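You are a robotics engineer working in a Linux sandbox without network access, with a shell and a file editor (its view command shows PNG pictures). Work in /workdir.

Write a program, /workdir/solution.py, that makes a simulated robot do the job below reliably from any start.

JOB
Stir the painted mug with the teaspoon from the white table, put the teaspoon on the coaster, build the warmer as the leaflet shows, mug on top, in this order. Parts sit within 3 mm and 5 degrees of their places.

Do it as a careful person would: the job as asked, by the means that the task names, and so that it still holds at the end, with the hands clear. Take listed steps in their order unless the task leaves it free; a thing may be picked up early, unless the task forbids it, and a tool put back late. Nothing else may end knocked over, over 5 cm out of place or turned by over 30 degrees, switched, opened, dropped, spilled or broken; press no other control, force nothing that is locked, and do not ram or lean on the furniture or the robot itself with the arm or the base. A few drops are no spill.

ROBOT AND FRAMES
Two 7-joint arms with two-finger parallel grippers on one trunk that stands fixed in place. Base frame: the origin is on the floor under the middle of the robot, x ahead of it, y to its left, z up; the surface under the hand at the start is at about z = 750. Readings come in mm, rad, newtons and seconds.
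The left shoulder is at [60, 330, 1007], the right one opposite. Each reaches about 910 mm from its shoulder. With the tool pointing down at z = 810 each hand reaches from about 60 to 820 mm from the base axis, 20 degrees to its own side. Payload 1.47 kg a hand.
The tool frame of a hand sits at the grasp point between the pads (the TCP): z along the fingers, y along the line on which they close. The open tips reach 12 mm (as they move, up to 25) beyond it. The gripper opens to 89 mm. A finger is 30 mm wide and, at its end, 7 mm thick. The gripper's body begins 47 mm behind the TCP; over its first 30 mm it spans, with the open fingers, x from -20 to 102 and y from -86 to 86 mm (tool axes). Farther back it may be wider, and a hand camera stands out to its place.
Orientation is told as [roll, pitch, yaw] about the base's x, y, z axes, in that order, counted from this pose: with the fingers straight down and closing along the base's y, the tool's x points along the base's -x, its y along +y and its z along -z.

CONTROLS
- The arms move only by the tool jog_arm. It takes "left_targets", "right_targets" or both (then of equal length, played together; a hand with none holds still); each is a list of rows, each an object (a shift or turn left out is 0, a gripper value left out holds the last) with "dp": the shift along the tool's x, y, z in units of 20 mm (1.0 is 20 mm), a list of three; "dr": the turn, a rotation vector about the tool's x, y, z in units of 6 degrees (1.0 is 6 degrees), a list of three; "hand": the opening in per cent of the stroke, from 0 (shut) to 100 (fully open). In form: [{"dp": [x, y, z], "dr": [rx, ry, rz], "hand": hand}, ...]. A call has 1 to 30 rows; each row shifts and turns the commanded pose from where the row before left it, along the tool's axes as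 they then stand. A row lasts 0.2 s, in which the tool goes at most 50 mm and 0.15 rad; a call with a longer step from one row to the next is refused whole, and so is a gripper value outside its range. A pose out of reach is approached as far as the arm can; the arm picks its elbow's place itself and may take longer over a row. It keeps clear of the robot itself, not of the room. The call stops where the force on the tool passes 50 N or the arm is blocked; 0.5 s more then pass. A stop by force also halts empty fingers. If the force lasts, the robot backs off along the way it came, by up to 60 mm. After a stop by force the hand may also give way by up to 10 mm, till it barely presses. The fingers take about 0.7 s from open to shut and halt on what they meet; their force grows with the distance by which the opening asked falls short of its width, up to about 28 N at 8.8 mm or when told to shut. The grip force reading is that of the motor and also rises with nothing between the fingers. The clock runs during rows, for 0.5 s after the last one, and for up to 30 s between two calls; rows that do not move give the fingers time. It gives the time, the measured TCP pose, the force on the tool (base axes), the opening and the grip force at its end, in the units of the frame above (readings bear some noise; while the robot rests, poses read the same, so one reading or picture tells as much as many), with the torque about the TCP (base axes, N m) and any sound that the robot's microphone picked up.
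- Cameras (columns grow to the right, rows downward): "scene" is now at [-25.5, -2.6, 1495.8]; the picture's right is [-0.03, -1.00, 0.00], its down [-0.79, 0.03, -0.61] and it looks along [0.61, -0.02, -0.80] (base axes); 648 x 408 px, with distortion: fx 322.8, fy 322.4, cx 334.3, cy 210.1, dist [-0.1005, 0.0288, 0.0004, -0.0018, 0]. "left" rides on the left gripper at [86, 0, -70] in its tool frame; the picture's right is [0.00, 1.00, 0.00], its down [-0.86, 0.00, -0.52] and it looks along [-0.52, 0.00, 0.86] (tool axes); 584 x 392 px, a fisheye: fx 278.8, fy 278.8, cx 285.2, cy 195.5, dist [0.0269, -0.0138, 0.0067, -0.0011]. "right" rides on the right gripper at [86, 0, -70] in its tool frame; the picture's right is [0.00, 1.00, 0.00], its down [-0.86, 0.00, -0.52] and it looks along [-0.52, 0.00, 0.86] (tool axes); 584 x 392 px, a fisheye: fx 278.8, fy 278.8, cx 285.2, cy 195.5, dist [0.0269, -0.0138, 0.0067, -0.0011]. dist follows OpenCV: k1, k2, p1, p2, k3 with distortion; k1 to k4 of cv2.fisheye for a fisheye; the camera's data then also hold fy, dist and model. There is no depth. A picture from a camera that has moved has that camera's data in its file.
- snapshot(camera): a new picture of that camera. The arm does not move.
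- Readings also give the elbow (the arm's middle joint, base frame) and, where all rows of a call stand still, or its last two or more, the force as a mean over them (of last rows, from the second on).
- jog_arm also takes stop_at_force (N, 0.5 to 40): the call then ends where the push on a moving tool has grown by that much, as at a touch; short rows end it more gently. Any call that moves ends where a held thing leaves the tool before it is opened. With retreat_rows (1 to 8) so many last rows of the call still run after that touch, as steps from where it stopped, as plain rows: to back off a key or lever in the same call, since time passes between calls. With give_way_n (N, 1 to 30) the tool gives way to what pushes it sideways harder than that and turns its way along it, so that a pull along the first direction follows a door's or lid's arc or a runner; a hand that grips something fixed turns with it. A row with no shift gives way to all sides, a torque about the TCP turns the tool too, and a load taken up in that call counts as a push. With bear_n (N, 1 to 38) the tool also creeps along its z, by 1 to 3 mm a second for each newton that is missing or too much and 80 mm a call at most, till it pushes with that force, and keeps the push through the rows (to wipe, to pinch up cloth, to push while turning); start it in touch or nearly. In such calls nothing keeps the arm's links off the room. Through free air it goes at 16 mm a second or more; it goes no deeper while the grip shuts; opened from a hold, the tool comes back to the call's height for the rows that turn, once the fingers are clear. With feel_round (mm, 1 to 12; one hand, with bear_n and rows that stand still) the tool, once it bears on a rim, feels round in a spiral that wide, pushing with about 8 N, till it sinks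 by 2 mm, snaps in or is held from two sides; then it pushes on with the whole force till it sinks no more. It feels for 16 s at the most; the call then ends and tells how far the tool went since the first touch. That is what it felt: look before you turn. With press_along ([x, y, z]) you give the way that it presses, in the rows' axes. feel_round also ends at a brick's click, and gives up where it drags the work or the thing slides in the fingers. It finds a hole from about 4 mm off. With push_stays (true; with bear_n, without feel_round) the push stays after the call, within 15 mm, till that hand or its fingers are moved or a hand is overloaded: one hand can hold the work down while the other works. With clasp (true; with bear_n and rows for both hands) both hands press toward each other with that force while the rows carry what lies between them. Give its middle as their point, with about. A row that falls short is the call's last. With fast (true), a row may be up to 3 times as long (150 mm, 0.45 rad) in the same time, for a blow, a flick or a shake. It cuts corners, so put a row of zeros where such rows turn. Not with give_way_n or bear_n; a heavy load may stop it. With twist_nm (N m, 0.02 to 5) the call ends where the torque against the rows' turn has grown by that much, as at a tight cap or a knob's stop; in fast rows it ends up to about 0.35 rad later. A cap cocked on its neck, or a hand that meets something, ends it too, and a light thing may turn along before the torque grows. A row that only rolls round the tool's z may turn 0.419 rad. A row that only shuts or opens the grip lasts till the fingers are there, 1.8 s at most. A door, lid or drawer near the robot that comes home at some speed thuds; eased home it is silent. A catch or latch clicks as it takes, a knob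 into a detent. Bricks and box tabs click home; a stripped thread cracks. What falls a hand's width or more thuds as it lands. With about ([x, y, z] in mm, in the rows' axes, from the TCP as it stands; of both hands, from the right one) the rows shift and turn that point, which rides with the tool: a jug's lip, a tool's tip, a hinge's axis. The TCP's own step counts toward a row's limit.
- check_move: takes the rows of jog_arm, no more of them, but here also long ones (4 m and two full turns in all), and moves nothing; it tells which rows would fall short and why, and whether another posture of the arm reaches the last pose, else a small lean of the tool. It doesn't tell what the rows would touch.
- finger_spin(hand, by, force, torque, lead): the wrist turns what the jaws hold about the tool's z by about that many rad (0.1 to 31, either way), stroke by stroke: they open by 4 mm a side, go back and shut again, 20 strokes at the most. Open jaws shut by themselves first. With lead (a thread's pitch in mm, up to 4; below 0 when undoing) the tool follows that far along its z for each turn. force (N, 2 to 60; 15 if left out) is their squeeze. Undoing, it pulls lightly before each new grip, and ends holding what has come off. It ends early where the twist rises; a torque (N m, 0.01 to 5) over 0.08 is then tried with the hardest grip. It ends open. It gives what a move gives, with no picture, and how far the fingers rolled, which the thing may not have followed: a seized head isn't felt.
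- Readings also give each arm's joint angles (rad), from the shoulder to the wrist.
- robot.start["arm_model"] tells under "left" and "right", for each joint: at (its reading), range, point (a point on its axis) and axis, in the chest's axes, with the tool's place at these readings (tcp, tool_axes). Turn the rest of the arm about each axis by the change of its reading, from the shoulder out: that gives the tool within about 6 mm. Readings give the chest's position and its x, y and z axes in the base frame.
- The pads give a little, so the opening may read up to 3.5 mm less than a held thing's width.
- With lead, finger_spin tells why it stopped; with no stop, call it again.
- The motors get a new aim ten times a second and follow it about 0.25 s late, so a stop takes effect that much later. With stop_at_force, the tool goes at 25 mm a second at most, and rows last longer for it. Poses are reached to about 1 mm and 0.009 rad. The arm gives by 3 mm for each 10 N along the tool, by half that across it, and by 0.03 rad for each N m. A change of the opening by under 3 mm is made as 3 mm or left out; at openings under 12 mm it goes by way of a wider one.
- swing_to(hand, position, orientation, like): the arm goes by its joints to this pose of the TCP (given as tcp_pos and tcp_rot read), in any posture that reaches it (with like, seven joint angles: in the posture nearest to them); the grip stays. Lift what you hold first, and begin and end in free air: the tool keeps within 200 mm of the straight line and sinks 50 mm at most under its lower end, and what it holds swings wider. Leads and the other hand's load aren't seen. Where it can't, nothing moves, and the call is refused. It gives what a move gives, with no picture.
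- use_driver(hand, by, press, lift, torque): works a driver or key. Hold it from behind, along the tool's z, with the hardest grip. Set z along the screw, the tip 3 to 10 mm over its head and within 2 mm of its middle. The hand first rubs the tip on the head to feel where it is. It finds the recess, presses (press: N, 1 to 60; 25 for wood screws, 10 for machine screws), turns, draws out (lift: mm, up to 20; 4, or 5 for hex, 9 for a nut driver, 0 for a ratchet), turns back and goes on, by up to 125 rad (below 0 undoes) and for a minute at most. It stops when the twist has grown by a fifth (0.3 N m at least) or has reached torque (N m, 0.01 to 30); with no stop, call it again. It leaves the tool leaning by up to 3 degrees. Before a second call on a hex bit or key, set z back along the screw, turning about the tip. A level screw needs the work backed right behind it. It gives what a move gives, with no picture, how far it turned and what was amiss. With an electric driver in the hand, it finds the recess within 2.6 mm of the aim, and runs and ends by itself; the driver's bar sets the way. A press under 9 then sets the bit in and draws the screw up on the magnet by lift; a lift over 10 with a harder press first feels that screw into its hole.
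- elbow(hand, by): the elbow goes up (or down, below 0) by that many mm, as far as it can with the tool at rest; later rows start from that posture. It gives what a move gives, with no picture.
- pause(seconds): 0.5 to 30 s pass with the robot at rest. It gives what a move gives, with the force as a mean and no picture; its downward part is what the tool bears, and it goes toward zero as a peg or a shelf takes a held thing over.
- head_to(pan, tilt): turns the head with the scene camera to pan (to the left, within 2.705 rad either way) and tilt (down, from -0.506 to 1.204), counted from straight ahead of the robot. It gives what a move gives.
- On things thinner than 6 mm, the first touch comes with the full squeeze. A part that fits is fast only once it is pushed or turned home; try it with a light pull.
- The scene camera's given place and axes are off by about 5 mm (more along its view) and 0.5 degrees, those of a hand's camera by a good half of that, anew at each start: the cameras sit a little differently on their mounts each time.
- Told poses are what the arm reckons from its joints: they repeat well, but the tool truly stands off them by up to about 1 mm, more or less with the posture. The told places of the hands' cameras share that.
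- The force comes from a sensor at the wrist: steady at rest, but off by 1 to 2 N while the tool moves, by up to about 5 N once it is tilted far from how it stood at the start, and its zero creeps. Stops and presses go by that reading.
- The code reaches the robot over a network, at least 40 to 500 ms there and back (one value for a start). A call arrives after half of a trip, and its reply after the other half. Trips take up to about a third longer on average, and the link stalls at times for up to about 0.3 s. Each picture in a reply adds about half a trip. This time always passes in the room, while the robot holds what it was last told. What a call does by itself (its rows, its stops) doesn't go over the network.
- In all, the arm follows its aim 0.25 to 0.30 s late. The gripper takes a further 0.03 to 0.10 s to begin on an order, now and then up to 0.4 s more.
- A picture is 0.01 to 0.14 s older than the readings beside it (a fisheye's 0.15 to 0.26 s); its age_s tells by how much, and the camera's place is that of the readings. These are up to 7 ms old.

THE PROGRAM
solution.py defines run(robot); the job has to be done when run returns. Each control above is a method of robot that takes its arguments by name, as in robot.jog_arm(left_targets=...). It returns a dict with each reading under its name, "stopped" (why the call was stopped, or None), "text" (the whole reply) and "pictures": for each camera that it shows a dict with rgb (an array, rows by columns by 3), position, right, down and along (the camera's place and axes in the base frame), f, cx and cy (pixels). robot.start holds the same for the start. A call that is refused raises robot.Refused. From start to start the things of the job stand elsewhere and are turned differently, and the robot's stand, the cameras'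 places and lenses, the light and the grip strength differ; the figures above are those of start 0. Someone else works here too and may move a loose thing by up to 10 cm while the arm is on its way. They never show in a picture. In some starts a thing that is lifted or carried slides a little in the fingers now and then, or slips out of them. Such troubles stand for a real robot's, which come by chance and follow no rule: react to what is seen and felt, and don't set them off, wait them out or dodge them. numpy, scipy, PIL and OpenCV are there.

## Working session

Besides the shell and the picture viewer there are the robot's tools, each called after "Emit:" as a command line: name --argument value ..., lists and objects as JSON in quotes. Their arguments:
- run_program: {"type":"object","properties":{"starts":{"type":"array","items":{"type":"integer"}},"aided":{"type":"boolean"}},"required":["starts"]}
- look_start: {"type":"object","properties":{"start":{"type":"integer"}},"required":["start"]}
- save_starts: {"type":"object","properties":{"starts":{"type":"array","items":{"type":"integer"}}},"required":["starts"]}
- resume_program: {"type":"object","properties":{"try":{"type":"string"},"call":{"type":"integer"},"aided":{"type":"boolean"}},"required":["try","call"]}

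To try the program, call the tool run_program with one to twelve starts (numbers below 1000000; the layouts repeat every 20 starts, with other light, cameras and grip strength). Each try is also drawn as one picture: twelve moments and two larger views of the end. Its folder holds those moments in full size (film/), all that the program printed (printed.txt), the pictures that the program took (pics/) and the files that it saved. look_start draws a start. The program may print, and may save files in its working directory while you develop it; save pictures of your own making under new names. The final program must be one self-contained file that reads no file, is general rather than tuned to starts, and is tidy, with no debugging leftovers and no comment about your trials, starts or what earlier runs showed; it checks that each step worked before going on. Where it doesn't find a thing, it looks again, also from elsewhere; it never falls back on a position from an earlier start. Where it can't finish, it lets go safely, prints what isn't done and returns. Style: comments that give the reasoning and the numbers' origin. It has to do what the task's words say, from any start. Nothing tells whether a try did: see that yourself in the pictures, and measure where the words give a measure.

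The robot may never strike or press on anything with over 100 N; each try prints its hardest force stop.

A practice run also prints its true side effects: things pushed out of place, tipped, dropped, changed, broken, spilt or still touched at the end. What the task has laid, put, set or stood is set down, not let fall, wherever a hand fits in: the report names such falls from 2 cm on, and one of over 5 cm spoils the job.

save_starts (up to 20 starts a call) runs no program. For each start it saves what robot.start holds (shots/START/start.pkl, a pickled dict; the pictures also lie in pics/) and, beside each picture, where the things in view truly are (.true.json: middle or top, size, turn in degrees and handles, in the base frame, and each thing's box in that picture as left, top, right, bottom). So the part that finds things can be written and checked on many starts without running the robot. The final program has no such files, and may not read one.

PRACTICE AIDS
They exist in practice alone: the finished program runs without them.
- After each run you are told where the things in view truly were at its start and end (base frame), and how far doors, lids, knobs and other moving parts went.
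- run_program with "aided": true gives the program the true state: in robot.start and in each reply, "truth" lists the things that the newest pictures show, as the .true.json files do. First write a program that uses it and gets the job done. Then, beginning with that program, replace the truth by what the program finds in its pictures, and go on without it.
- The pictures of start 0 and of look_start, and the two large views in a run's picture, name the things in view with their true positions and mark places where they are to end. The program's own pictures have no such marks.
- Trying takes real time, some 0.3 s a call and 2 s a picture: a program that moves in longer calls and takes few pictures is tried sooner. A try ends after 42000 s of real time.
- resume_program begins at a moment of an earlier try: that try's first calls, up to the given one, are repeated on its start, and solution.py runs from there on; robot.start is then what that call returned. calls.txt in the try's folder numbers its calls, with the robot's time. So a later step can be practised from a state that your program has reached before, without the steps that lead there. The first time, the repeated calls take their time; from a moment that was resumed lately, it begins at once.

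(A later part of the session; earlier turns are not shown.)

```bash
cd /workdir; dev/L 021 136 | sed 's/ j \[[^]]*\]//' | awk '/\. 69 /,/\. 82 /' | cut -c1-260; echo; dev/L 021 130 | sed 's/ j \[[^]]*\]//' | grep -v ' snap ' | grep -n -B14 -A3 'teaspoon does not sit' | cut -c1-200
```

```text
 . 69 snap 14 ['inspect', 2, 'bring', 'put', 'place']
held teaspoon err [0.3 -0.3 -1.2] tilt 12/17 dyaw 2.9
LOC coaster first 0.98 best 0.99 share 1.00 [608.4 -324.3 749.8] moved 3.2 0.0 err [-0.6 0.7 -0.2] tilt 0/0
 . 71 622 117.9 r 8 [599.9 -291.5 810.2] h 105 t -12 F [0.1 -0.2 -0.5] w 8.1
 . 72 snap 15 ['last_look', 2, 'put', 'place']
held teaspoon err [0.8 -0.2 -0.9] tilt 0/13 dyaw 2.1
LOC coaster first 0.96 best 0.96 share 0.68 [608.8 -325.3 750.] moved 1.1 0.0 err [-0.2 -0.3 0.] tilt 0/0
aim 0.71 [-0.4 -0.4 0.2] 0.6
 . 73 627 119.9 r 6 [600. -294.2 788.] h 105 t -12 F [0. -0.2 -0.4] w 8.1
 . 74 629 120.9 r 2 [599.9 -293.3 787.9] h 105 t -12 F [0. -0.3 -0.2] w 8.1
 . 75 632 122.6 r 5 [601.4 -293.3 783.6] h 105 t -12 F [0.1 -0.7 0.8] w 8.1 @5 the force on the tool passed its limit at 50 N (the readings are from after the stop)
 . 76 635 123.6 r 1 [601.1 -293.2 783.8] h 105 t -12 F [0.3 0.1 1.2] w 21.6
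 . 77 637 124.9 r 3 [600.9 -293. 813.8] h 105 t -12 F [0.5 0. 0.] w 21.6
 . 78 638 126.3 r 1 [601. -293.2 813.8] h 105 t -12 F [0.1 -0.1 -0.4] w 88.8
PUT teaspoon 1
 . 80 641 128.6 r 6 [616. -351. 874.5] h 105 t 0 F [0. 0.1 -0.2] w 88.8
 . 81 snap 16 ['inspect', 5, 'place']
LOC coaster first 0.95 best 0.95 share 0.86 [610.8 -323.7 750.2] moved 2.5 0.0 err [-1.2 0.3 0.2] tilt 0/0
LOC teaspoon first 0.64 best 0.64 share 1.00 [604.6 -314.1 756.7] moved 6.0 3.1 err [-1.4 2. 1.7] tilt 1/6 dyaw 0.1
PLAN tea light base left 90 23
 . 83 651 134.2 r 20 [400.3 -638.9 1080.8] h -20 t 0 F [0.1 -0.4 -0.5] w 88.8
 . 85 658 139.7 l 24 [564.4 93.8 873.3] h 90 t 24 F [-0.2 0.1 0.1] w 88.8
 . 86 snap 17 ['inspect', 4, 'take', 'place']
LOC tea light first 1.00 best 1.00 share 1.00 [562.5 168.5 761.4] moved 1.4 0.0 ERR [-1.3 -0.2 3.4] tilt 2/0
 . 87 664 141.2 l 1 [564.3 94. 873.4] h 90 t 24 F [0. 0. 0.1] w 52.1
 . 89 667 143.5 l 8 [562.9 170.1 819.5] h 90 t 23 F [-0.1 0.2 0.] w 52.1
 . 90 snap 18 ['last_look', 4, 'take', 'place']
LOC tea light first 0.89 best 0.89 share 1.00 [562.7 170.9 760.] moved 2.8 4.2 err [-1.2 1.4 2.] tilt 3/0
 . 91 671 144.9 l 3 [563.6 168.1 814.5] h 90 t 28 F [-0.1 -0.1 0.1] w 52.1
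 . 92 672 145.9 l 2 [562.5 168. 814.9] h 90 t 28 F [0. 0.1 0.1] w 52.1
 . 93 674 147.0 l 2 [563.3 169.3 813.6] h 90 t 28 F [0. -0.2 0.1] w 52.1
 . 94 676 148.6 l 5 [562.5 168.4 794.5] h 90 t 28 F [-0.2 0.2 0.2] w 52.1
 . 95 679 150.2 l 1 [563.3 168.5 794.4] h 90 t 28 F [0. 0.3 0.] w 37.5
 . 96 682 151.8 l 5 [562.9 168. 816.7] h 90 t 28 F [0. -0.1 -0.5] w 37.5
 . 98 696 159.3 l 30 [595.5 -20.8 863.7] h -87 t 24 F [0. -0.2 -0.3] w 37.5
 . 99 699 160.3 l 2 [595.6 -21.5 857.2] h -87 t 24 F [0. -0.1 -0.1] w 37.5
 . 100 snap 19 ['inspect', 1, 'bring', 'put', 'place']
held tea light err [-1.4 -2.5 0.4] tilt 0/4
LOC base first 0.97 best 0.98 share 1.00 [599.5 -99.1 750.5] moved 4.2 0.2 err [-0.5 -1.1 0.5] tilt 0/0 dyaw -0.1
 . 102 704 162.7 l 7 [598.9 -99.6 828.7] h -87 t 24 F [-0.2 -0.1 -0.3] w 37.5
 . 103 snap 20 ['last_look', 1, 'put', 'place']
held tea light err [-1.1 -2.6 -0.1] tilt 0/4
LOC base first 0.99 best 0.99 share 0.56 [599.5 -99.6 750.1] moved 0.6 0.1 err [-0.5 -1.6 0.1] tilt 0/0 dyaw -0.2
aim 0.91 [-1.4 1.1 0.] 2.1
 . 104 708 164.7 l 6 [599. -99. 806.9] h -87 t 25 F [-0.1 -0.2 -0.3] w 37.5
 . 105 710 165.8 l 2 [598.9 -99.8 806.5] h -87 t 26 F [0. -0.2 -0.3] w 37.5
 . 106 712 167.6 l 6 [598.9 -100.2 798.3] h -87 t 26 F [0. -0.1 -0.2] w 37.5
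 . 107 714 168.7 l 1 [598.8 -100. 798.2] h -87 t 26 F [0.1 0.1 -0.3] w 51.3
 . 108 716 169.7 l 2 [598.7 -99.6 818.1] h -87 t 26 F [-0.2 0. -0.4] w 51.3
 . 109 716 170.7 l 1 [598.7 -99.5 818.2] h -87 t 26 F [-0.1 0.1 -0.3] w 88.8
PUT tea light 1
 . 111 719 172.9 l 6 [595.1 -25.1 864.1] h -87 t 24 F [0. -0.2 -0.2] w 88.8
 . 112 snap 21 ['inspect', 4, 'place']
 . 114 725 178.9 l 24 [507.2 -105.1 847.] h 3 t 36 F [-0.2 0. -0.3] w 88.8
 . 115 snap 22 ['inspect', 4, 'place']
LOC base first 0.76 best 0.76 share 0.88 [599.7 -97.8 751.1] moved 2.1 0.1 err [-0.3 0.2 1.1] tilt 0/0 dyaw -0.1
LOC tea light first 0.85 best 0.85 share 1.00 [598.9 -97.3 756.6] moved 1.7 1.1 err [-0.9 0.7 2.6] tilt 1/0
PLAN leg base left 90 24
 . 117 733 184.4 l 20 [541.4 159.3 930.7] h 90 t 0 F [0. -0.1 -0.2] w 88.8
 . 118 snap 23 ['inspect', 7, 'take', 'place']
LOC board first 0.84 best 0.85 share 0.72 [628.6 203.6 751.3] moved 2.4 1.1 err [-1.4 -1.4 1.3] tilt 0/0 dyaw -1.1
LOC leg first 0.90 best 0.90 share 1.00 [541.2 246.9 759.3] moved 0.5 0.0 err [-0.8 -0.1 1.3] tilt 0/0
 . 119 737 186.4 l 1 [541.5 159.2 930.7] h 90 t 0 F [0. 0. -0.1] w 24.8
 . 121 739 188.5 l 7 [540.3 243. 866.5] h 89 t 24 F [0.1 0. 0.1] w 24.8
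 . 122 snap 24 ['last_look', 7, 'take', 'place']
LOC leg first 0.83 best 0.83 share 0.71 [541.1 247.4 759.3] moved 0.6 0.0 err [-1. 0.4 1.3] tilt 0/0
 . 123 744 189.8 l 2 [540.5 244. 862.3] h 89 t 24 F [0.1 0. 0.2] w 24.8
 . 124 746 190.8 l 2 [541.4 244. 862.6] h 89 t 24 F [0.2 0.1 0.2] w 24.8
 . 125 748 193.6 l 11 [541.8 243.6 813.1] h 89 t 24 F [0.1 -0.1 0.2] w 24.8
 . 126 750 194.6 l 1 [541.6 243.8 813.1] h 89 t 24 F [-0.3 0. 0.] w 11.9
 . 127 753 196.2 l 5 [541.5 243.7 835.1] h 89 t 24 F [0.2 0.1 -0.5] w 11.9
 . 129 766 203.8 l 30 [582.9 -45.7 879.9] h -72 t 12 F [0. -0.1 -0.4] w 11.9
 . 130 768 204.8 l 2 [583.1 -45.9 868.1] h -72 t 12 F [0.2 -0.1 -0.6] w 11.9
 . 131 snap 25 ['inspect', 1, 'bring', 'put', 'place']
grip leg 0.42 0.38 [0. 0. 0.] 0.0 err [-1.1 -1.3 0.8] tilt 12/12
LOC base first 0.96 best 0.97 share 0.91 [599.7 -98.8 749.9] moved 1.6 0.0 err [-0.3 -0.8 -0.1] tilt 0/0 dyaw -0.1
 . 133 775 207.5 l 8 [642.6 -137. 846.4] h -57 t 24 F [-0.2 0. -0.8] w 11.9
 . 134 snap 26 ['last_look', 1, 'put', 'place']
grip leg 0.75 0.75 [0. 0. 0.] 0.0 err [-0.5 -1.9 0.4] tilt 0/0
LOC base first 0.96 best 0.96 share 0.36 [599.7 -98.8 750.] moved 0.0 0.1 err [-0.3 -0.8 -0.] tilt 0/0 dyaw -0.3
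aim 0.78 [0. 0.8 -0.] 0.6
 . 135 780 209.7 l 6 [642.6 -137. 824.6] h -57 t 24 F [0. -0.2 -0.8] w 11.9
 . 136 785 213.1 l 14 [642.6 -137.1 808.9] h -57 t 24 F [-1.6 1. 3.7] w 11.9
 . 137 787 214.6 l 1 [642.5 -137. 808.8] h -57 t 24 F [-0.1 -0.1 -0.2] w 25.7
 . 138 791 216.4 l 6 [642.8 -136.6 864.6] h -57 t 24 F [0.1 -0.1 -0.3] w 25.7
 . 139 792 217.9 l 1 [642.7 -136.6 864.8] h -57 t 24 F [0. -0.2 -0.2] w 88.8
PUT leg 1
 . 141 796 220.3 l 7 [603.8 -102.3 907.1] h -42 t 12 F [0.1 -0.1 -0.2] w 88.8
 . 142 snap 27 ['inspect', 7, 'place']
 . 144 801 224.2 l 14 [637.6 7. 820.4] h -87 t 48 F [0. -0.2 -0.1] w 88.8
 . 145 snap 28 ['inspect', 7, 'place']
LOC base first 0.92 best 0.92 share 0.80 [599.8 -99. 750.1] moved 0.3 0.1 err [-0.2 -1. 0.1] tilt 0/0 dyaw -0.1
LOC leg first 0.75 best 0.75 share 0.72 [644.3 -139.8 754.1] moved 0.5 0.0 err [-0.6 -0.8 0.1] tilt 0/0
PLAN leg base right 14 24
 . 147 811 231.3 l 28 [401.3 641. 1078.8] h 20 t 0 F [0.1 0. -0.2] w 88.8
 . 148 817 234.8 l swing_to [399.7 640.1 1080.1] h 20 t 0 F [0.2 0. 0.] w 88.8
 . 150 824 241.5 r 30 [464.6 171. 926.5] h 29 t 0 F [0.7 0. -0.7] w 88.8
 . 151 826 242.3 r 1 [464.7 170.5 926.8] h 29 t 0 F [0.5 -0.2 -0.5] w 88.8
 . 152 snap 29 ['inspect', 6, 'take', 'place']
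LOC board first 0.85 best 0.85 share 0.45 [630.2 205.9 750.8] moved 2.9 1.0 err [0.2 0.9 0.8] tilt 0/0 dyaw -0.2
LOC leg first 0.88 best 0.88 share 1.00 [542. 211.8 758.8] moved 0.4 0.0 err [0. 0.8 0.8] tilt 0/0
 . 153 829 244.0 r 1 [464.7 170.5 926.9] h 29 t 0 F [0.6 -0.2 -0.2] w 24.8
 . 155 833 246.6 r 9 [538.5 211.6 865.] h 15 t 24 F [0.7 -0.2 -0.2] w 24.8
 . 156 snap 30 ['last_look', 6, 'take', 'place']
LOC leg first 0.78 best 0.78 share 0.70 [542.9 211.9 758.7] moved 0.9 0.0 err [0.9 0.9 0.7] tilt 0/0
 . 157 838 247.8 r 2 [539.7 211.3 861.1] h 15 t 24 F [0.7 -0.3 -0.7] w 24.8
 . 158 839 248.8 r 2 [538.6 210.3 862.6] h 15 t 24 F [0.7 0. -0.3] w 24.8
 . 159 840 249.8 r 2 [539.6 211.5 861.2] h 15 t 23 F [0.6 0. -0.6] w 24.8
 . 160 843 252.6 r 11 [539.2 211.3 813.] h 14 t 24 F [0.8 0. -0.4] w 24.8
 . 161 846 253.9 r 1 [539. 211.3 812.7] h 14 t 24 F [0.8 -0.9 -0.4] w 11.9
 . 162 849 255.5 r 5 [539.3 211.9 835.2] h 14 t 24 F [0.8 -0.3 -1.2] w 11.9
 . 164 857 260.2 r 16 [610.9 -7.7 849.6] h -42 t 12 F [1. 0. -0.9] w 11.6
 . 165 snap 31 ['inspect', 1, 'bring', 'put', 'place']
grip leg 0.35 0.40 [0. 0. 0.] 0.0 err [0.3 -0. 0.7] tilt 12/12
LOC base first 0.96 best 0.96 share 0.80 [601.3 -97.9 749.6] moved 1.9 0.1 err [1.3 0.1 -0.4] tilt 0/0 dyaw 0.0
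 . 167 863 262.5 r 6 [638.1 -51.5 847.] h -43 t 24 F [0.6 0.1 -1.1] w 11.6
 . 168 snap 32 ['last_look', 1, 'put', 'place']
grip leg 0.59 0.59 [0. 0. 0.] 0.0 err [0.6 -0.5 1.3] tilt 1/0
LOC base first 0.96 best 0.96 share 0.49 [600.9 -98.3 748.9] moved 0.9 0.0 err [0.9 -0.3 -1.1] tilt 0/0 dyaw 0.1
aim 0.67 [0.5 0.7 -0.] 0.3
 . 169 867 264.7 r 6 [638.4 -49.3 825.1] h -42 t 24 F [0.9 -0.1 -0.9] w 11.6
 . 170 868 265.7 r 2 [638.5 -51.5 825.1] h -41 t 24 F [0.9 0.1 -1.1] w 11.6
 . 171 870 266.7 r 2 [638.9 -50.5 824.1] h -42 t 24 F [0.8 0.2 -1.] w 11.6
 . 172 876 269.9 r 13 [639. -50.5 809.6] h -42 t 24 F [-1.7 -0.9 4.4] w 11.9
 . 173 879 271.4 r 4 [639.1 -50.5 809.6] h -42 t 24 F [-1.5 -1. 4.2] w 11.9
 . 174 882 272.7 r elbow [639.2 -50.4 809.5] h -42 t 24 F [-1.8 -1.6 3.7] w 11.6
 . 175 885 274.7 r 5 [639.2 -50.4 809.5] h -42 t 24 F [0.7 -0.4 -0.6] w 11.6 @5 touch
 . 176 888 275.8 r 1 [638. -50.7 809.5] h -42 t 24 F [0.6 -0.2 -0.4] w 25.7
 . 177 890 277.6 r 6 [638.6 -50.1 869.4] h -42 t 24 F [0.7 -0.1 -0.4] w 25.7
 . 178 892 279.0 r 1 [638.4 -49.9 869.3] h -42 t 24 F [0.6 0. -0.5] w 88.8
PUT leg 1
 . 180 895 281.4 r 7 [577.6 5.8 922.7] h -42 t 0 F [0.8 -0.1 -0.4] w 88.8
 . 181 snap 33 ['inspect', 6, 'place']
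 . 183 901 285.0 r 12 [511.3 14.2 819.1] h -27 t 48 F [0.7 0. -0.6] w 88.8
 . 184 snap 34 ['inspect', 6, 'place']
LOC base first 0.95 best 0.95 share 0.65 [602.2 -97.5 750.8] moved 2.0 0.1 err [2.2 0.5 0.8] tilt 0/0 dyaw -0.1
LOC leg first 0.75 best 0.75 share 0.72 [642.3 -52.1 755.4] moved 0.9 0.1 err [1.3 0.8 1.4] tilt 0/0
PLAN leg base left 90 12
 . 186 912 291.9 r 27 [401.6 -640.2 1080.5] h -20 t 0 F [0.6 0. -0.1] w 88.8
 . 187 915 294.2 r swing_to [400. -639.9 1079.9] h -20 t 0 F [0.9 -0.3 -0.4] w 88.8
 . 189 921 299.2 l 21 [580.7 161.4 929.2] h 90 t 0 F [0.2 0.2 -0.1] w 88.8
 . 190 snap 35 ['inspect', 9, 'take', 'place']
LOC board first 0.88 best 0.89 share 0.80 [628.7 205.5 750.5] moved 1.6 0.5 err [-1.3 0.5 0.5] tilt 0/0 dyaw -0.6
LOC leg first 0.89 best 0.89 share 1.00 [580.9 248.1 758.5] moved 0.2 0.0 err [-1.1 0.1 0.5] tilt 0/0
 . 191 925 301.0 l 1 [580.6 161.6 929.3] h 90 t 0 F [0.1 0. 0.] w 24.8
 . 193 927 303.1 l 7 [579.4 245.6 865.4] h 89 t 12 F [0.3 -0.1 -0.1] w 24.8
 . 194 snap 36 ['last_look', 9, 'take', 'place']
LOC leg first 0.72 best 0.72 share 0.70 [581.3 247.9 758.5] moved 0.4 0.0 err [-0.7 -0.1 0.5] tilt 0/0
 . 195 931 304.6 l 3 [581.2 246.1 860.] h 89 t 12 F [0.1 -0.1 0.3] w 24.8
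 . 196 934 307.4 l 11 [581.4 246.7 812.8] h 89 t 12 F [0. 0. 0.3] w 24.8
 . 197 936 308.4 l 1 [581.4 246.8 812.6] h 89 t 12 F [0.3 0.1 0.1] w 11.9
 . 198 939 310.0 l 5 [581.2 247. 835.1] h 89 t 12 F [-0.2 -0.1 -0.5] w 11.9
 . 200 952 317.1 l 28 [511.5 -118. 850.7] h -42 t 12 F [0.1 -0.2 -0.8] w 11.9
 . 201 snap 37 ['inspect', 1, 'bring', 'put', 'place']
grip leg 0.05 0.47 [0. 0. 0.] 0.0 ERR [-0.5 -1. 14.5] tilt 0/0
LOC base first 0.96 best 0.97 share 0.68 [600.5 -98. 749.6] moved 2.1 0.0 err [0.5 0. -0.4] tilt 0/0 dyaw -0.1
 . 203 960 319.5 l 6 [557.3 -141.3 846.2] h -42 t 12 F [0. -0.3 -0.7] w 11.9
 . 204 snap 38 ['last_look', 1, 'put', 'place']
SLID leg 0.13 0.69 [0.2 0.7 -14.9] 0.4 err [-0.5 -0.8 0.2] tilt 0/0
LOC base first 0.94 best 0.94 share 0.48 [600.4 -98.3 749.9] moved 0.4 0.1 err [0.4 -0.3 -0.1] tilt 0/0 dyaw -0.2
aim 0.71 [-0. 0.2 0.] 0.1
 . 205 965 321.1 l 3 [558.5 -143.3 840.2] h -42 t 12 F [0. 0. -0.6] w 11.9
 . 206 966 322.1 l 2 [558.4 -143.3 838.9] h -42 t 12 F [0.2 0.1 -0.5] w 11.9
 . 207 968 323.1 l 2 [558.5 -142.3 839.6] h -42 t 12 F [0.3 -0.1 -0.5] w 11.9
 . 208 975 326.6 l 14 [558.7 -143.1 823.] h -42 t 12 F [-1.5 1.4 4.] w 11.9
 . 209 978 328.0 l 1 [558.7 -143.1 823.] h -42 t 12 F [-0.1 0. -0.1] w 25.7
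 . 210 981 329.6 l 5 [558.3 -141.9 870.3] h -42 t 12 F [0.5 -0.1 -0.3] w 25.7
 . 211 982 331.1 l 1 [558.2 -142. 870.2] h -42 t 12 F [0.1 -0.1 -0.2] w 88.3
PUT leg 1
 . 213 985 333.5 l 7 [496. -84.9 924.2] h -42 t 0 F [0.3 0. -0.1] w 88.3
 . 214 snap 39 ['inspect', 9, 'place']
 . 216 992 337.9 l 16 [413.6 -150.3 820.8] h 3 t 48 F [0.1 -0.4 -0.2] w 88.3
 . 217 snap 40 ['inspect', 9, 'place']
LOC base first 0.87 best 0.87 share 0.58 [600.5 -97.2 750.7] moved 1.4 0.1 err [0.5 0.8 0.7] tilt 0/0 dyaw -0.1
LOC leg first 0.69 best 0.69 share 0.72 [559.7 -142.5 754.9] moved 0.3 0.0 err [-0.3 0.5 0.9] tilt 0/0
PLAN leg base left -1 0
 . 219 1000 342.6 l 16 [493.6 213.2 929.1] h 0 t 0 F [0.3 0.1 0.1] w 88.3
 . 220 snap 41 ['inspect', 8, 'take', 'place']
LOC board first 0.85 best 0.85 share 0.73 [630.1 205.1 750.2] moved 1.5 0.4 err [0.1 0.1 0.2] tilt 0/0 dyaw -0.2
LOC leg first 0.90 best 0.90 share 1.00 [581.8 211.2 758.2] moved 0.3 0.0 err [-0.2 -0.8 0.2] tilt 0/0
 . 221 1004 344.8 l 1 [493.6 213.3 929.2] h 0 t 0 F [0.2 -0.1 0.1] w 25.7
 . 223 1008 346.9 l 7 [581. 211.7 861.7] h 0 t 0 F [0.1 0.2 -0.1] w 25.1
 . 224 snap 42 ['last_look', 8, 'take', 'place']
LOC leg first 0.66 best 0.66 share 0.72 [581.8 211.2 758.2] moved 0.1 0.0 err [-0.2 -0.8 0.2] tilt 0/0
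 . 225 1012 348.2 l 2 [581. 211. 857.4] h 0 t 0 F [0.3 -0.1 0.3] w 25.1
 . 226 1013 349.2 l 2 [582.2 211.3 857.7] h 0 t 0 F [0.1 0. 0.1] w 25.1
 . 227 1015 350.2 l 2 [582.2 211.8 857.8] h 0 t 0 F [0.1 0.3 0.] w 25.1
 . 228 1018 352.9 l 10 [581.7 210.5 812.1] h 0 t 0 F [0. -0.3 0.] w 25.1
 . 229 1020 353.9 l 1 [581.8 210.6 812.3] h 0 t 0 F [0.1 0.3 0.3] w 11.9
 . 230 1023 355.5 l 5 [581.6 210.3 834.1] h 0 t 0 F [0.1 -0.2 -0.6] w 11.9
 . 232 1030 359.0 l 14 [538.1 -15.5 859.1] h 28 t 0 F [0.2 0. -0.1] w 0.0 @11 the held thing left the tool
PRINT the leg slipped out of the fingers; trying again
 . 233 1031 360.0 l 1 [538.5 -15.3 859.4] h 28 t 0 F [0.3 -0.1 0.1] w 14.0
 . 234 1034 361.9 l 6 [538.5 -15.5 918.8] h 28 t 0 F [0.2 -0.1 -0.2] w 14.0
 . 235 1036 363.3 l 1 [538.5 -15.5 918.8] h 28 t 0 F [0.1 0. 0.] w 88.8
 . 237 1040 365.3 l 5 [506. -33.5 908.6] h 28 t 0 F [0.1 0. 0.1] w 88.8
 . 238 snap 43 ['inspect', 8, 'take', 'place']
 . 240 1046 368.9 l 12 [415.2 -130.3 941.7] h 43 t 48 F [-0.1 0. -0.1] w 88.8
 . 241 snap 44 ['inspect', 8, 'take', 'place']
 . 243 1055 374.6 l 22 [533.9 -17.5 1015.1] h -47 t 0 F [0. -0.2 0.1] w 88.8
 . 244 snap 45 ['inspect', 8, 'take', 'place']
LOC leg first 0.04 best 0.54 share 1.00 [523.9 25.4 755.8] moved 39.0 164.8 err [-1.1 1. 0.3] tilt 89/90
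PLAN tipped leg base left 47 47
 . 246 1069 381.3 l 21 [438.4 -64.1 827.1] h 46 t 36 F [0.1 0.1 0.1] w 88.8
 . 247 snap 46 ['inspect', 8, 'take', 'place']
 . 249 1076 386.1 l 18 [473.7 18.6 867.4] h -29 t 0 F [0.1 0.1 0.2] w 88.8
 . 250 snap 47 ['inspect', 8, 'take', 'place']
 . 252 1085 391.1 l 19 [501.2 1.2 973.1] h 91 t 0 F [0.2 0.1 0.] w 88.8
 . 253 snap 48 ['inspect', 8, 'take', 'place']
LOC leg first 0.49 best 0.49 share 1.00 [526.2 23.2 755.6] moved 3.2 2.1 err [0.2 -0.3 0.1] tilt 89/90
 . 254 1089 392.5 l 1 [501.2 1.3 973.1] h 91 t 0 F [0.3 0.1 0.] w 27.5
 . 256 1094 396.6 l 17 [485.9 -15.5 797.4] h 44 t 47 F [-0.1 0.2 0.3] w 27.5
 . 257 snap 49 ['last_look', 8, 'take', 'place']
LOC leg first 0.68 best 0.68 share 1.00 [525.8 23.9 755.9] moved 0.9 0.4 err [-0.4 0.6 0.4] tilt 89/90
 . 258 1097 397.9 l 2 [485.6 -14.5 795.5] h 44 t 47 F [0.1 -0.1 0.3] w 27.5
 . 259 1099 398.9 l 2 [485.9 -15.3 794.2] h 44 t 47 F [-0.1 -0.1 0.3] w 27.5
 . 260 1100 399.9 l 2 [485.8 -14.4 794.3] h 44 t 47 F [0.1 0.1 0.3] w 27.5
 . 261 1102 401.2 l 3 [485.5 -15.5 783.4] h 44 t 47 F [-0.1 -0.2 0.1] w 27.5
 . 262 1104 403.3 l 9 [485.4 -15.7 778.8] h 44 t 47 F [0. 0. 0.7] w 27.5 @8 touch
 . 263 1105 404.1 l 1 [485.5 -15.6 778.8] h 44 t 47 F [-0.1 -0.2 0.4] w 27.5
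 . 264 1107 405.2 l 1 [485.5 -15.7 778.8] h 44 t 47 F [0.3 -0.1 0.5] w 11.9
 . 265 1109 406.8 l 5 [485.5 -15. 800.7] h 44 t 47 F [-0.1 0. -0.6] w 11.9
 . 267 1118 411.3 l 15 [503.2 -95.4 903.6] h 78 t 0 F [-0.1 0.2 -0.5] w 11.9
 . 268 snap 50 ['inspect', 1, 'bring', 'put', 'place']
held leg err [-1.3 -0. -0.2] tilt 42/43
LOC base first 0.89 best 0.90 share 0.53 [599.3 -98.1 749.5] moved 2.0 0.3 err [-0.7 -0.1 -0.5] tilt 0/0 dyaw -0.4
 . 270 1125 414.7 l 12 [554.3 -35.4 848.7] h 93 t -42 F [0. -0.1 -0.6] w 11.9
 . 271 snap 51 ['last_look', 1, 'put', 'place']
held leg err [-0.8 -1.2 -0.2] tilt 1/1
LOC base first 0.96 best 0.96 share 0.54 [599.3 -97.7 749.9] moved 0.5 0.2 err [-0.7 0.3 -0.1] tilt 0/0 dyaw -0.2
aim 0.67 [-0.2 0.1 0.4] 0.7
 . 272 1130 416.8 l 6 [552.4 -36.1 827.1] h 93 t -41 F [0.1 -0.1 -0.5] w 11.9
 . 273 1132 417.8 l 2 [553.3 -36. 827.9] h 93 t -41 F [0.2 -0.3 -0.6] w 11.9
 . 274 1134 418.9 l 2 [553.1 -34.8 827.6] h 93 t -41 F [0. 0. -0.5] w 11.9
 . 275 1137 420.9 l 14 [553.8 -36. 824.2] h 92 t -41 F [0. -0.8 0.2] w 11.9 @7 touch
 . 276 1139 422.1 l 3 [553.5 -34.8 829.] h 93 t -41 F [0.1 0. -1.] w 11.9
 . 277 snap 52 ['last_look', 1, 'put', 'place']
held leg err [-0.5 -1.4 0.2] tilt 1/4
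LOC base first 0.93 best 0.93 share 0.50 [599.3 -97.3 749.6] moved 0.6 0.1 err [-0.7 0.7 -0.4] tilt 0/0 dyaw -0.1
aim 0.67 [2.7 0.3 -0.1] 0.8
 . 278 1142 423.5 l 2 [552.9 -37.1 827.8] h 93 t -43 F [0.1 -0.1 -0.5] w 11.9
 . 279 1143 424.5 l 2 [553.3 -36.7 826.5] h 93 t -43 F [-0.2 0. -0.7] w 11.9
 . 280 1145 425.5 l 2 [553. -35.8 827.4] h 93 t -43 F [0. 0.1 -0.6] w 11.9
 . 281 1150 428.9 l 14 [553.3 -36.8 810.5] h 93 t -43 F [-1.8 1.5 5.5] w 11.9
 . 282 1153 430.4 l 1 [553.3 -36.7 810.4] h 93 t -43 F [0.4 0. 0.2] w 25.7
 . 283 1155 432.0 l 5 [553.3 -37.6 857.] h 93 t -43 F [0.1 0. -0.2] w 25.7
 . 284 1157 433.8 l 1 [552.9 -37.5 857.2] h 93 t -43 F [0.3 -0.3 -0.1] w 88.8
PUT leg 2
 . 286 1162 437.9 l 15 [496.5 -120.7 924.4] h 48 t 0 F [0.2 0.4 0.2] w 88.8
 . 287 snap 53 ['inspect', 8, 'place']
 . 289 1170 444.5 l 27 [612.5 6. 924.3] h 228 t 0 F [0.1 0.1 0.1] w 88.8
 . 290 snap 54 ['inspect', 8, 'place']
LOC base first 0.89 best 0.89 share 0.31 [599.2 -98.3 749.4] moved 1.0 0.1 err [-0.8 -0.3 -0.6] tilt 0/0 dyaw -0.3
LOC leg first 0.77 best 0.77 share 1.00 [553.9 -57.5 753.4] moved 0.3 0.0 err [-1.1 -0.5 -0.6] tilt 0/0
PLAN grate base right 0 36
 . 292 1179 451.1 l 26 [401.5 639.5 1080.8] h 20 t 0 F [-0.1 0.4 0.1] w 88.8
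 . 294 1188 457.9 r 30 [608.2 168.4 858.9] h 30 t 24 F [0.9 -0.3 -0.2] w 88.8
 . 295 1189 458.9 r 2 [607.7 168.7 858.8] h 30 t 24 F [1. 0. -0.3] w 88.8
 . 296 snap 55 ['inspect', 10, 'take', 'place']
LOC board first 0.84 best 0.84 share 0.62 [630.2 207.1 749.7] moved 2.1 0.3 err [0.2 2.1 -0.3] tilt 0/0 dyaw 0.1
LOC grate first 0.90 best 0.90 share 1.00 [675.4 206.3 766.7] moved 1.5 0.5 err [0.4 1.2 0.7] tilt 0/0 dyaw -0.0
 . 297 1193 460.8 r 1 [607.7 168.7 859.] h 30 t 24 F [0.9 0.2 -0.3] w 17.6
 . 299 1195 463.4 r 9 [669.6 154.2 823.8] h 0 t 36 F [0.8 0.2 -0.3] w 17.6
 . 300 snap 56 ['last_look', 10, 'take', 'place']
LOC grate first 0.88 best 0.88 share 0.77 [676.3 205.4 766.9] moved 1.2 0.3 err [1.2 0.4 0.9] tilt 0/0 dyaw -0.0
 . 301 1198 464.9 r 3 [671.9 151.7 818.7] h 0 t 36 F [1. 0.3 -0.3] w 17.6
 . 302 1200 465.9 r 2 [671.9 151.8 819.] h 0 t 36 F [1. 0.1 -0.3] w 17.6
 . 303 1201 466.9 r 2 [671.9 152.9 817.9] h 0 t 36 F [0.7 0.2 -0.3] w 17.6
 . 304 1203 468.7 r 5 [671.8 151.9 799.3] h 0 t 36 F [0.9 0.2 -0.1] w 17.6
 . 305 1205 469.9 r 1 [671.8 151.8 799.1] h 0 t 36 F [0.6 0. -0.4] w 3.2
 . 306 1208 471.6 r 5 [671.2 151.6 821.] h 0 t 36 F [1. -0.1 -1.6] w 3.2
 . 308 1218 476.8 r 19 [592.3 -79.6 922.5] h -73 t 0 F [1.2 0.1 -1.] w 2.7
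 . 309 snap 57 ['inspect', 1, 'bring', 'put', 'place']
grip grate 0.83 0.82 [0. -0. 0.] 0.0 err [0.1 -0.2 -0.5] tilt 36/35 dyaw -0.4
LOC base first 0.95 best 0.95 share 0.39 [601.8 -98.1 749.7] moved 2.7 0.1 err [1.8 -0.1 -0.3] tilt 0/0 dyaw -0.2
 . 311 1226 480.3 r 11 [547. -96.2 882.5] h -87 t 36 F [0.7 0.5 -1.7] w 3.2
 . 312 snap 58 ['last_look', 1, 'put', 'place']
grip grate 0.90 0.88 [0. 0. 0.] 0.0 err [-0.3 -0.8 -0.6] tilt 0/0 dyaw -0.3
aim 0.89 [0.3 0.4 0.4] 0.4
 . 313 1231 482.5 r 6 [547.4 -96.3 859.] h -87 t 36 F [0.9 0.3 -1.5] w 3.2
 . 314 1234 483.7 r 2 [548.4 -96.3 860.3] h -87 t 36 F [1. 0.4 -1.6] w 3.2
 . 315 1236 484.7 r 2 [548.3 -96.6 859.7] h -87 t 36 F [0.7 0.7 -1.3] w 3.2
 . 316 1242 487.4 r 10 [548.4 -96.6 849.2] h -87 t 36 F [0.5 0. 0.] w 2.7 @10 touch
 . 317 1244 488.5 r 1 [548.2 -96.7 849.1] h -87 t 36 F [0.6 0. -0.4] w 16.7
 . 318 1246 489.7 r 3 [547.2 -97.3 879.8] h -87 t 36 F [0.8 0.6 -0.2] w 16.7
 . 319 1248 491.1 r 1 [547.2 -97.3 879.6] h -87 t 36 F [0.7 0.3 -0.3] w 88.3
PUT grate 1
 . 321 1252 493.6 r 7 [578.9 -26.6 906.7] h -72 t 24 F [0.8 0.2 -0.4] w 88.3
 . 322 snap 59 ['inspect', 10, 'place']
 . 324 1259 497.9 r 15 [442. -63.4 961.2] h -12 t 48 F [1. 0.2 -0.4] w 88.3
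 . 325 snap 60 ['inspect', 10, 'place']
LOC base first 0.98 best 0.98 share 0.18 [604. -96.5 749.8] moved 2.7 0.0 ERR [4. 1.5 -0.2] tilt 0/0 dyaw -0.2
LOC grate first 0.67 best 0.67 share 0.89 [602.6 -98.1 817.1] moved 1.6 0.2 err [1.5 -0.1 1.1] tilt 0/0 dyaw -0.2
PLAN mug grate left 65 24
 . 327 1269 503.8 r 23 [399.2 -640. 1080.7] h -20 t 0 F [0.9 0.1 -0.2] w 88.3
 . 328 1272 506.2 r swing_to [400.5 -640.1 1079.7] h -20 t 0 F [0.8 0.1 -0.1] w 88.3
 . 330 1278 510.4 l 17 [502.5 279. 945.9] h 65 t 24 F [0.1 0.1 0.1] w 88.8
 . 331 1281 511.8 l 4 [502.5 279.2 945.9] h 65 t 24 F [0.1 0.2 0.2] w 88.8
 . 332 1282 512.7 l elbow [502.5 279.2 945.9] h 65 t 24 F [0.1 0.2 0.2] w 88.8
 . 333 1283 513.7 l 2 [501.5 281.3 942.4] h 66 t 24 F [0.2 0.1 0.4] w 88.8
 . 334 snap 61 ['inspect', 0, 'take', 'place']
LOC mug first 0.86 best 0.87 share 1.00 [531.4 348.7 750.7] moved 1.9 0.9 err [-0.3 1.2 1.2] tilt 0/0 dyaw 0.4
 . 335 1288 515.2 l 1 [501.5 281.3 942.4] h 66 t 24 F [0. 0.1 0.3] w 88.8
 . 337 1291 517.4 l 7 [531. 348.9 878.4] h 64 t 24 F [0.1 0.1 0.3] w 88.8
 . 338 snap 62 ['last_look', 0, 'take', 'place']
LOC mug first 0.87 best 0.87 share 1.00 [531.4 348.8 750.2] moved 0.5 0.1 err [-0.4 1.3 0.7] tilt 0/0 dyaw 0.5
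 . 339 1295 518.6 l 2 [531.9 349.1 875.3] h 65 t 24 F [0.1 0.1 0.3] w 88.8
 . 340 1296 519.6 l 2 [531. 348.1 875.7] h 64 t 25 F [0.1 0.2 0.2] w 88.8
 . 341 1298 520.6 l 2 [531.7 349.1 875.4] h 65 t 24 F [0.2 0.1 0.4] w 88.8
 . 342 1301 523.3 l 10 [531.6 349.4 830.7] h 65 t 24 F [0.2 0.1 0.4] w 88.8
 . 343 1304 525.0 l 1 [531.9 349.2 830.7] h 64 t 24 F [-1.1 0.1 1.7] w 81.3
 . 344 1309 526.8 l 5 [531.6 349. 852.7] h 64 t 24 F [0.5 -0.1 -6.] w 81.3
 . 346 1593 533.9 l 30 [479.4 30. 957.9] h -23 t 24 F [0.7 0.4 -6.1] w 81.3
 . 347 1706 537.1 l 13 [459.3 -95.9 991.9] h -57 t 24 F [0.1 0.2 -5.9] w 81.3
 . 348 snap 63 ['inspect', 10, 'bring', 'put', 'place']
grip mug 0.75 0.74 [0. -0. 0.] 0.0 err [-1.1 -1.8 -0.2] tilt 0/0 dyaw -0.2
LOC base first 0.99 best 0.99 share 0.17 [601.7 -98. 749.8] moved 0.2 0.1 err [1.7 -0. -0.2] tilt 0/0 dyaw -0.3
LOC grate first 0.75 best 0.75 share 0.93 [601.6 -98. 815.7] moved 0.9 0.2 err [0.6 0. -0.3] tilt 0/0 dyaw -0.4
 . 350 1812 542.1 l 19 [601.8 -98. 922.8] h -58 t 24 F [0. 0.1 -6.1] w 81.3
 . 351 snap 64 ['last_look', 10, 'put', 'place']
grip mug 0.72 0.70 [0. 0. 0.] 0.0 err [-0.7 -1.9 0.6] tilt 0/0 dyaw 0.4
LOC grate first 0.95 best 0.95 share 0.20 [601.6 -98.7 815.7] moved 0.7 0.1 err [0.6 -0.7 -0.3] tilt 0/0 dyaw -0.3
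aim 0.73 [-0.4 0.5 -0.] 0.3
 . 352 1818 544.3 l 6 [601.3 -100. 902.7] h -58 t 24 F [0.3 0. -5.9] w 81.3
 . 353 1821 545.3 l 2 [601. -98.4 902.] h -58 t 24 F [0.1 0.1 -5.8] w 81.3
 . 354 1823 546.4 l 2 [601.1 -99.3 901.6] h -57 t 24 F [0.3 0.2 -5.9] w 81.3
 . 355 1828 548.2 l 4 [600.9 -99.5 899.8] h -58 t 24 F [0.6 -0.2 -4.2] w 81.3 @4 touch
 . 356 1830 549.2 l 1 [601.1 -99.4 900.1] h -58 t 24 F [0.2 0.2 0.] w 88.8
 . 357 1833 551.0 l 6 [600.5 -99.5 960.] h -58 t 24 F [0.1 -0.1 0.] w 88.8
 . 358 1834 551.9 l 1 [600.7 -99.4 960.] h -57 t 24 F [0. 0. -0.1] w 88.8
PUT mug 1
 . 360 1838 554.3 l 7 [560.7 -34.8 1010.1] h -57 t 24 F [0. 0.4 -0.1] w 88.8
 . 361 snap 65 ['inspect', 0, 'place']
MISS base first 0.00 best 0.00 share 0.00 [601.8 -98.1 749.7] moved 0.0 0.0 err [1.8 -0.1 -0.3] tilt 0/0 dyaw -0.2
LOC grate first 0.91 best 0.91 share 0.35 [600.9 -98.4 815.7] moved 0.7 0.1 err [-0.1 -0.4 -0.3] tilt 0/0 dyaw -0.5
LOC mug first 0.84 best 0.84 share 1.00 [601.6 -98.5 819.] moved 1.1 1.1 err [-1. -2. 0.5] tilt 0/0 dyaw -0.6
 . 363 1846 560.8 l 27 [400.7 640.5 1079.7] h 20 t 0 F [0.3 -0.1 0.2] w 88.8
END

73- . 80 816 157.8 r 1 [600.8 -424.2 785.] h -90 t 24 F [0.1 0.6 2.2] w 16.7
74- . 81 817 159.2 r 3 [600.6 -424.8 814.3] h -90 t 24 F [0.1 0.6 0.5] w 16.7
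75- . 82 819 160.9 r 1 [600.7 -424.9 814.1] h -90 t 24 F [0.1 0.7 0.7] w 88.7
76-PUT teaspoon 1
77- . 84 822 163.4 r 5 [600.3 -378.3 850.9] h -90 t 24 F [0.2 0.2 0.7] w 88.7
78-LOC coaster first 0.87 best 0.87 share 0.87 [602.3 -459.7 749.8] moved 1.6 0.0 err [0.3 0.3 -0.2] tilt 0/0
79-MISS teaspoon first 0.36 best 0.36 share 1.00 [602.3 -453.7 755.8] moved 0.0 0.0 ERR [13.3 -2.7 0.8] tilt 0/18 dyaw 18.0
80- . 87 829 168.8 r 17 [568.8 -445.5 873.9] h -15 t 0 F [0.5 0. 0.3] w 88.7
81-LOC coaster first 0.85 best 0.85 share 0.86 [601.8 -459.5 750.3] moved 0.7 0.0 err [-0.2 0.5 0.3] tilt 0/0
82-MISS teaspoon first 0.36 best 0.36 share 1.00 [601.8 -453.5 756.3] moved 0.0 0.0 ERR [12.8 -2.5 1.3] tilt 0/18 dyaw 18.0
83- . 90 837 175.1 r 21 [604. -452.9 980.5] h 210 t 0 F [0.3 0.1 0.] w 88.7
84-LOC coaster first 0.85 best 0.85 share 0.87 [601.9 -459.6 750.6] moved 0.4 0.0 err [-0.1 0.4 0.6] tilt 0/0
85-MISS teaspoon first 0.35 best 0.35 share 1.00 [601.9 -453.6 756.6] moved 0.0 0.0 ERR [12.9 -2.6 1.6] tilt 0/18 dyaw 18.0
86-LOC teaspoon first 0.35 best 0.68 share 1.00 [589.7 -449.8 757.] moved 12.8 19.6 err [0.8 1.3 2.] tilt 0/18 dyaw -1.6
87:PRINT the teaspoon does not sit right; trying again
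88-PLAN teaspoon coaster right 70 0
89- . 93 853 186.0 r 30 [578.6 -480.9 878.9] h 63 t 0 F [0.4 -0.1 0.4] w 88.7
90- . 94 855 187.5 r 3 [577.7 -481.8 875.] h 70 t 0 F [0.1 0.6 0.3] w 88.7
```

```bash
cd /workdir && dev/L 021 132 | sed 's/ j \[[^]]*\]//; s/ \. \([0-9]*\) [0-9]* [0-9.]* / \1 /' | grep -v ' snap ' | grep -B24 -A2 'leg does not sit' | cut -c1-170
```

```text
 258 l 2 [591.1 -31. 825.] h -29 t 1 F [0.3 -0.4 -0.6] w 12.0
 259 l 14 [593.1 -31. 814.8] h -29 t 2 F [2.1 -0.9 0.] w 12.0 @12 touch
 260 l 7 [592.3 -31.5 814.2] h -29 t 2 F [-3.7 3.3 13.3] w 12.0
 261 l 4 [592.2 -32.3 814.3] h -30 t 2 F [-2.9 1.4 12.8] w 12.0
 262 l elbow [592.3 -32.3 814.2] h -30 t 2 F [-3.4 2.2 13.2] w 12.0
 263 l 8 [593.2 -32.2 811.3] h -29 t 2 F [-4.1 3.4 21.8] w 12.0
 264 l 1 [592.9 -32.3 811.3] h -29 t 2 F [0.1 -0.6 0.2] w 25.5
 265 l 6 [590.9 -29.9 855.6] h -29 t 1 F [0.4 -0.3 0.1] w 25.5
 266 l 4 [590.9 -30.1 855.6] h -29 t 1 F [0.5 -0.4 0.] w 25.5
 267 l elbow [590.9 -30.1 855.6] h -29 t 1 F [0.6 -0.3 -0.1] w 25.5
 268 l 3 [590.4 -31.2 864.1] h -29 t 1 F [0.2 -0.4 0.1] w 25.5
 269 l 1 [590.5 -31.3 864.5] h -29 t 1 F [0.1 -0.3 0.2] w 88.5
PUT leg 8
 271 l 7 [514. 12.2 924.7] h -29 t 0 F [0.2 -0.3 0.1] w 88.5
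 274 l 17 [615.7 18.9 908.1] h 241 t 12 F [0. -0.1 0.] w 88.5
LOC base first 0.93 best 0.93 share 0.42 [632.3 -71.5 751.] moved 1.1 0.6 err [-0.7 -0.5 1.] tilt 0/0 dyaw 0.3
MISS leg first 0.29 best 0.29 share 0.77 [588.3 -29.5 755.] moved 0.0 0.0 ERR [-5.7 2.5 -5.] tilt 0/11
 277 l 30 [446.6 -69.8 821.6] h 16 t 48 F [0.1 -0.1 0.2] w 88.8
LOC base first 0.91 best 0.91 share 0.38 [632.3 -71.6 750.3] moved 0.7 0.1 err [-0.7 -0.6 0.3] tilt 0/0 dyaw 0.3
MISS leg first 0.23 best 0.23 share 0.73 [588.3 -29.6 754.3] moved 0.0 0.0 ERR [-5.7 2.4 -5.7] tilt 0/11
 280 l 16 [546.3 -104.1 925.] h 61 t 0 F [0.1 -0.3 0.3] w 88.8
LOC base first 0.92 best 0.92 share 0.35 [632.3 -71.7 750.3] moved 0.1 0.1 err [-0.7 -0.7 0.3] tilt 0/0 dyaw 0.3
MISS leg first 0.29 best 0.29 share 1.00 [588.3 -29.7 754.3] moved 0.0 0.0 ERR [-5.7 2.3 -5.7] tilt 0/11
LOC leg first 0.29 best 0.69 share 0.78 [597.3 -35.9 768.3] moved 17.8 28.7 ERR [3.3 -4. 8.3] tilt 0/11
PRINT the leg does not sit right; trying again
PLAN leg base right 0 0
 283 l 29 [396.8 639.8 1080.4] h 20 t 0 F [0.1 -0.5 -0.2] w 88.5
--
 357 r 14 [590.8 -31.2 829.3] h 34 t 0 F [1. 0.2 0.4] w 11.7 @6 touch
 358 r 2 [590.5 -31.6 834.7] h 34 t 0 F [0.9 0.2 -0.5] w 11.7
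grip leg 0.28 0.33 [0. 0. 0.] 0.0 ERR [8.5 5.3 1.1] tilt 0/20
LOC base first 0.83 best 0.83 share 0.43 [635.4 -73.1 751.1] moved 0.5 0.1 err [0.4 0.9 1.1] tilt 0/0 dyaw -0.2
aim 0.30 [-1.6 -0. 0.1] 0.8
 360 r 2 [587.3 -34.8 832.3] h 33 t 0 F [1. 0.1 -0.4] w 11.7
 361 r 2 [587.5 -33.4 833.5] h 34 t 0 F [0.7 0.4 -0.7] w 11.7
 362 r 2 [587.3 -35.3 832.5] h 33 t 0 F [1. 0.4 -0.6] w 11.7
 363 r 14 [586.6 -33.2 815.3] h 34 t -1 F [-1.6 0. 0.8] w 11.7 @14 touch
 364 r 1 [588.5 -34.2 815.3] h 34 t 0 F [0.8 0.4 0.3] w 25.5
 365 r 5 [588.6 -34.6 864.9] h 34 t 0 F [0.9 0.3 -0.1] w 25.5
 366 r 1 [588.2 -34.2 865.] h 34 t 0 F [0.9 0.4 0.1] w 88.5
PUT leg 11
 368 r 7 [519.4 -81.2 924.4] h 34 t 0 F [1.1 0.3 0.2] w 88.5
 371 r 17 [559. 12.5 907.8] h -56 t 12 F [1. 0.7 0.3] w 88.5
LOC base first 0.90 best 0.91 share 0.33 [635.3 -74.3 750.7] moved 1.4 0.4 err [0.3 -0.3 0.7] tilt 0/0 dyaw 0.3
MISS leg first 0.31 best 0.31 share 0.75 [589.9 -33.9 754.7] moved 0.0 0.0 ERR [-5.1 86.1 0.7] tilt 0/0
 374 r 29 [638.5 -105. 923.6] h 124 t 0 F [0.8 0.1 0.2] w 88.5
LOC base first 0.86 best 0.87 share 0.43 [634.9 -73.8 750.3] moved 0.8 0.0 err [-0.1 0.2 0.3] tilt 0/0 dyaw 0.3
MISS leg first 0.33 best 0.33 share 1.00 [589.5 -33.4 754.3] moved 0.0 0.0 ERR [-86.5 -5.4 0.3] tilt 0/0
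 377 r 18 [490.6 -238.3 893.2] h 64 t 48 F [1.2 -1.1 0.1] w 88.5
LOC base first 0.87 best 0.87 share 0.46 [635. -73.4 751.2] moved 1.0 0.1 err [-0. 0.6 1.2] tilt 0/0 dyaw 0.4
MISS leg first 0.24 best 0.24 share 0.72 [589.5 -33. 755.2] moved 0.0 0.0 ERR [-86.5 -5. 1.2] tilt 0/0
LOC leg first 0.24 best 0.53 share 1.00 [502.1 51. 754.2] moved 121.3 90.6 ERR [2.5 -5.8 -1.9] tilt 90/90
PRINT the leg does not sit right; trying again
PLAN tipped leg base None
PLAN tipped leg table None
```

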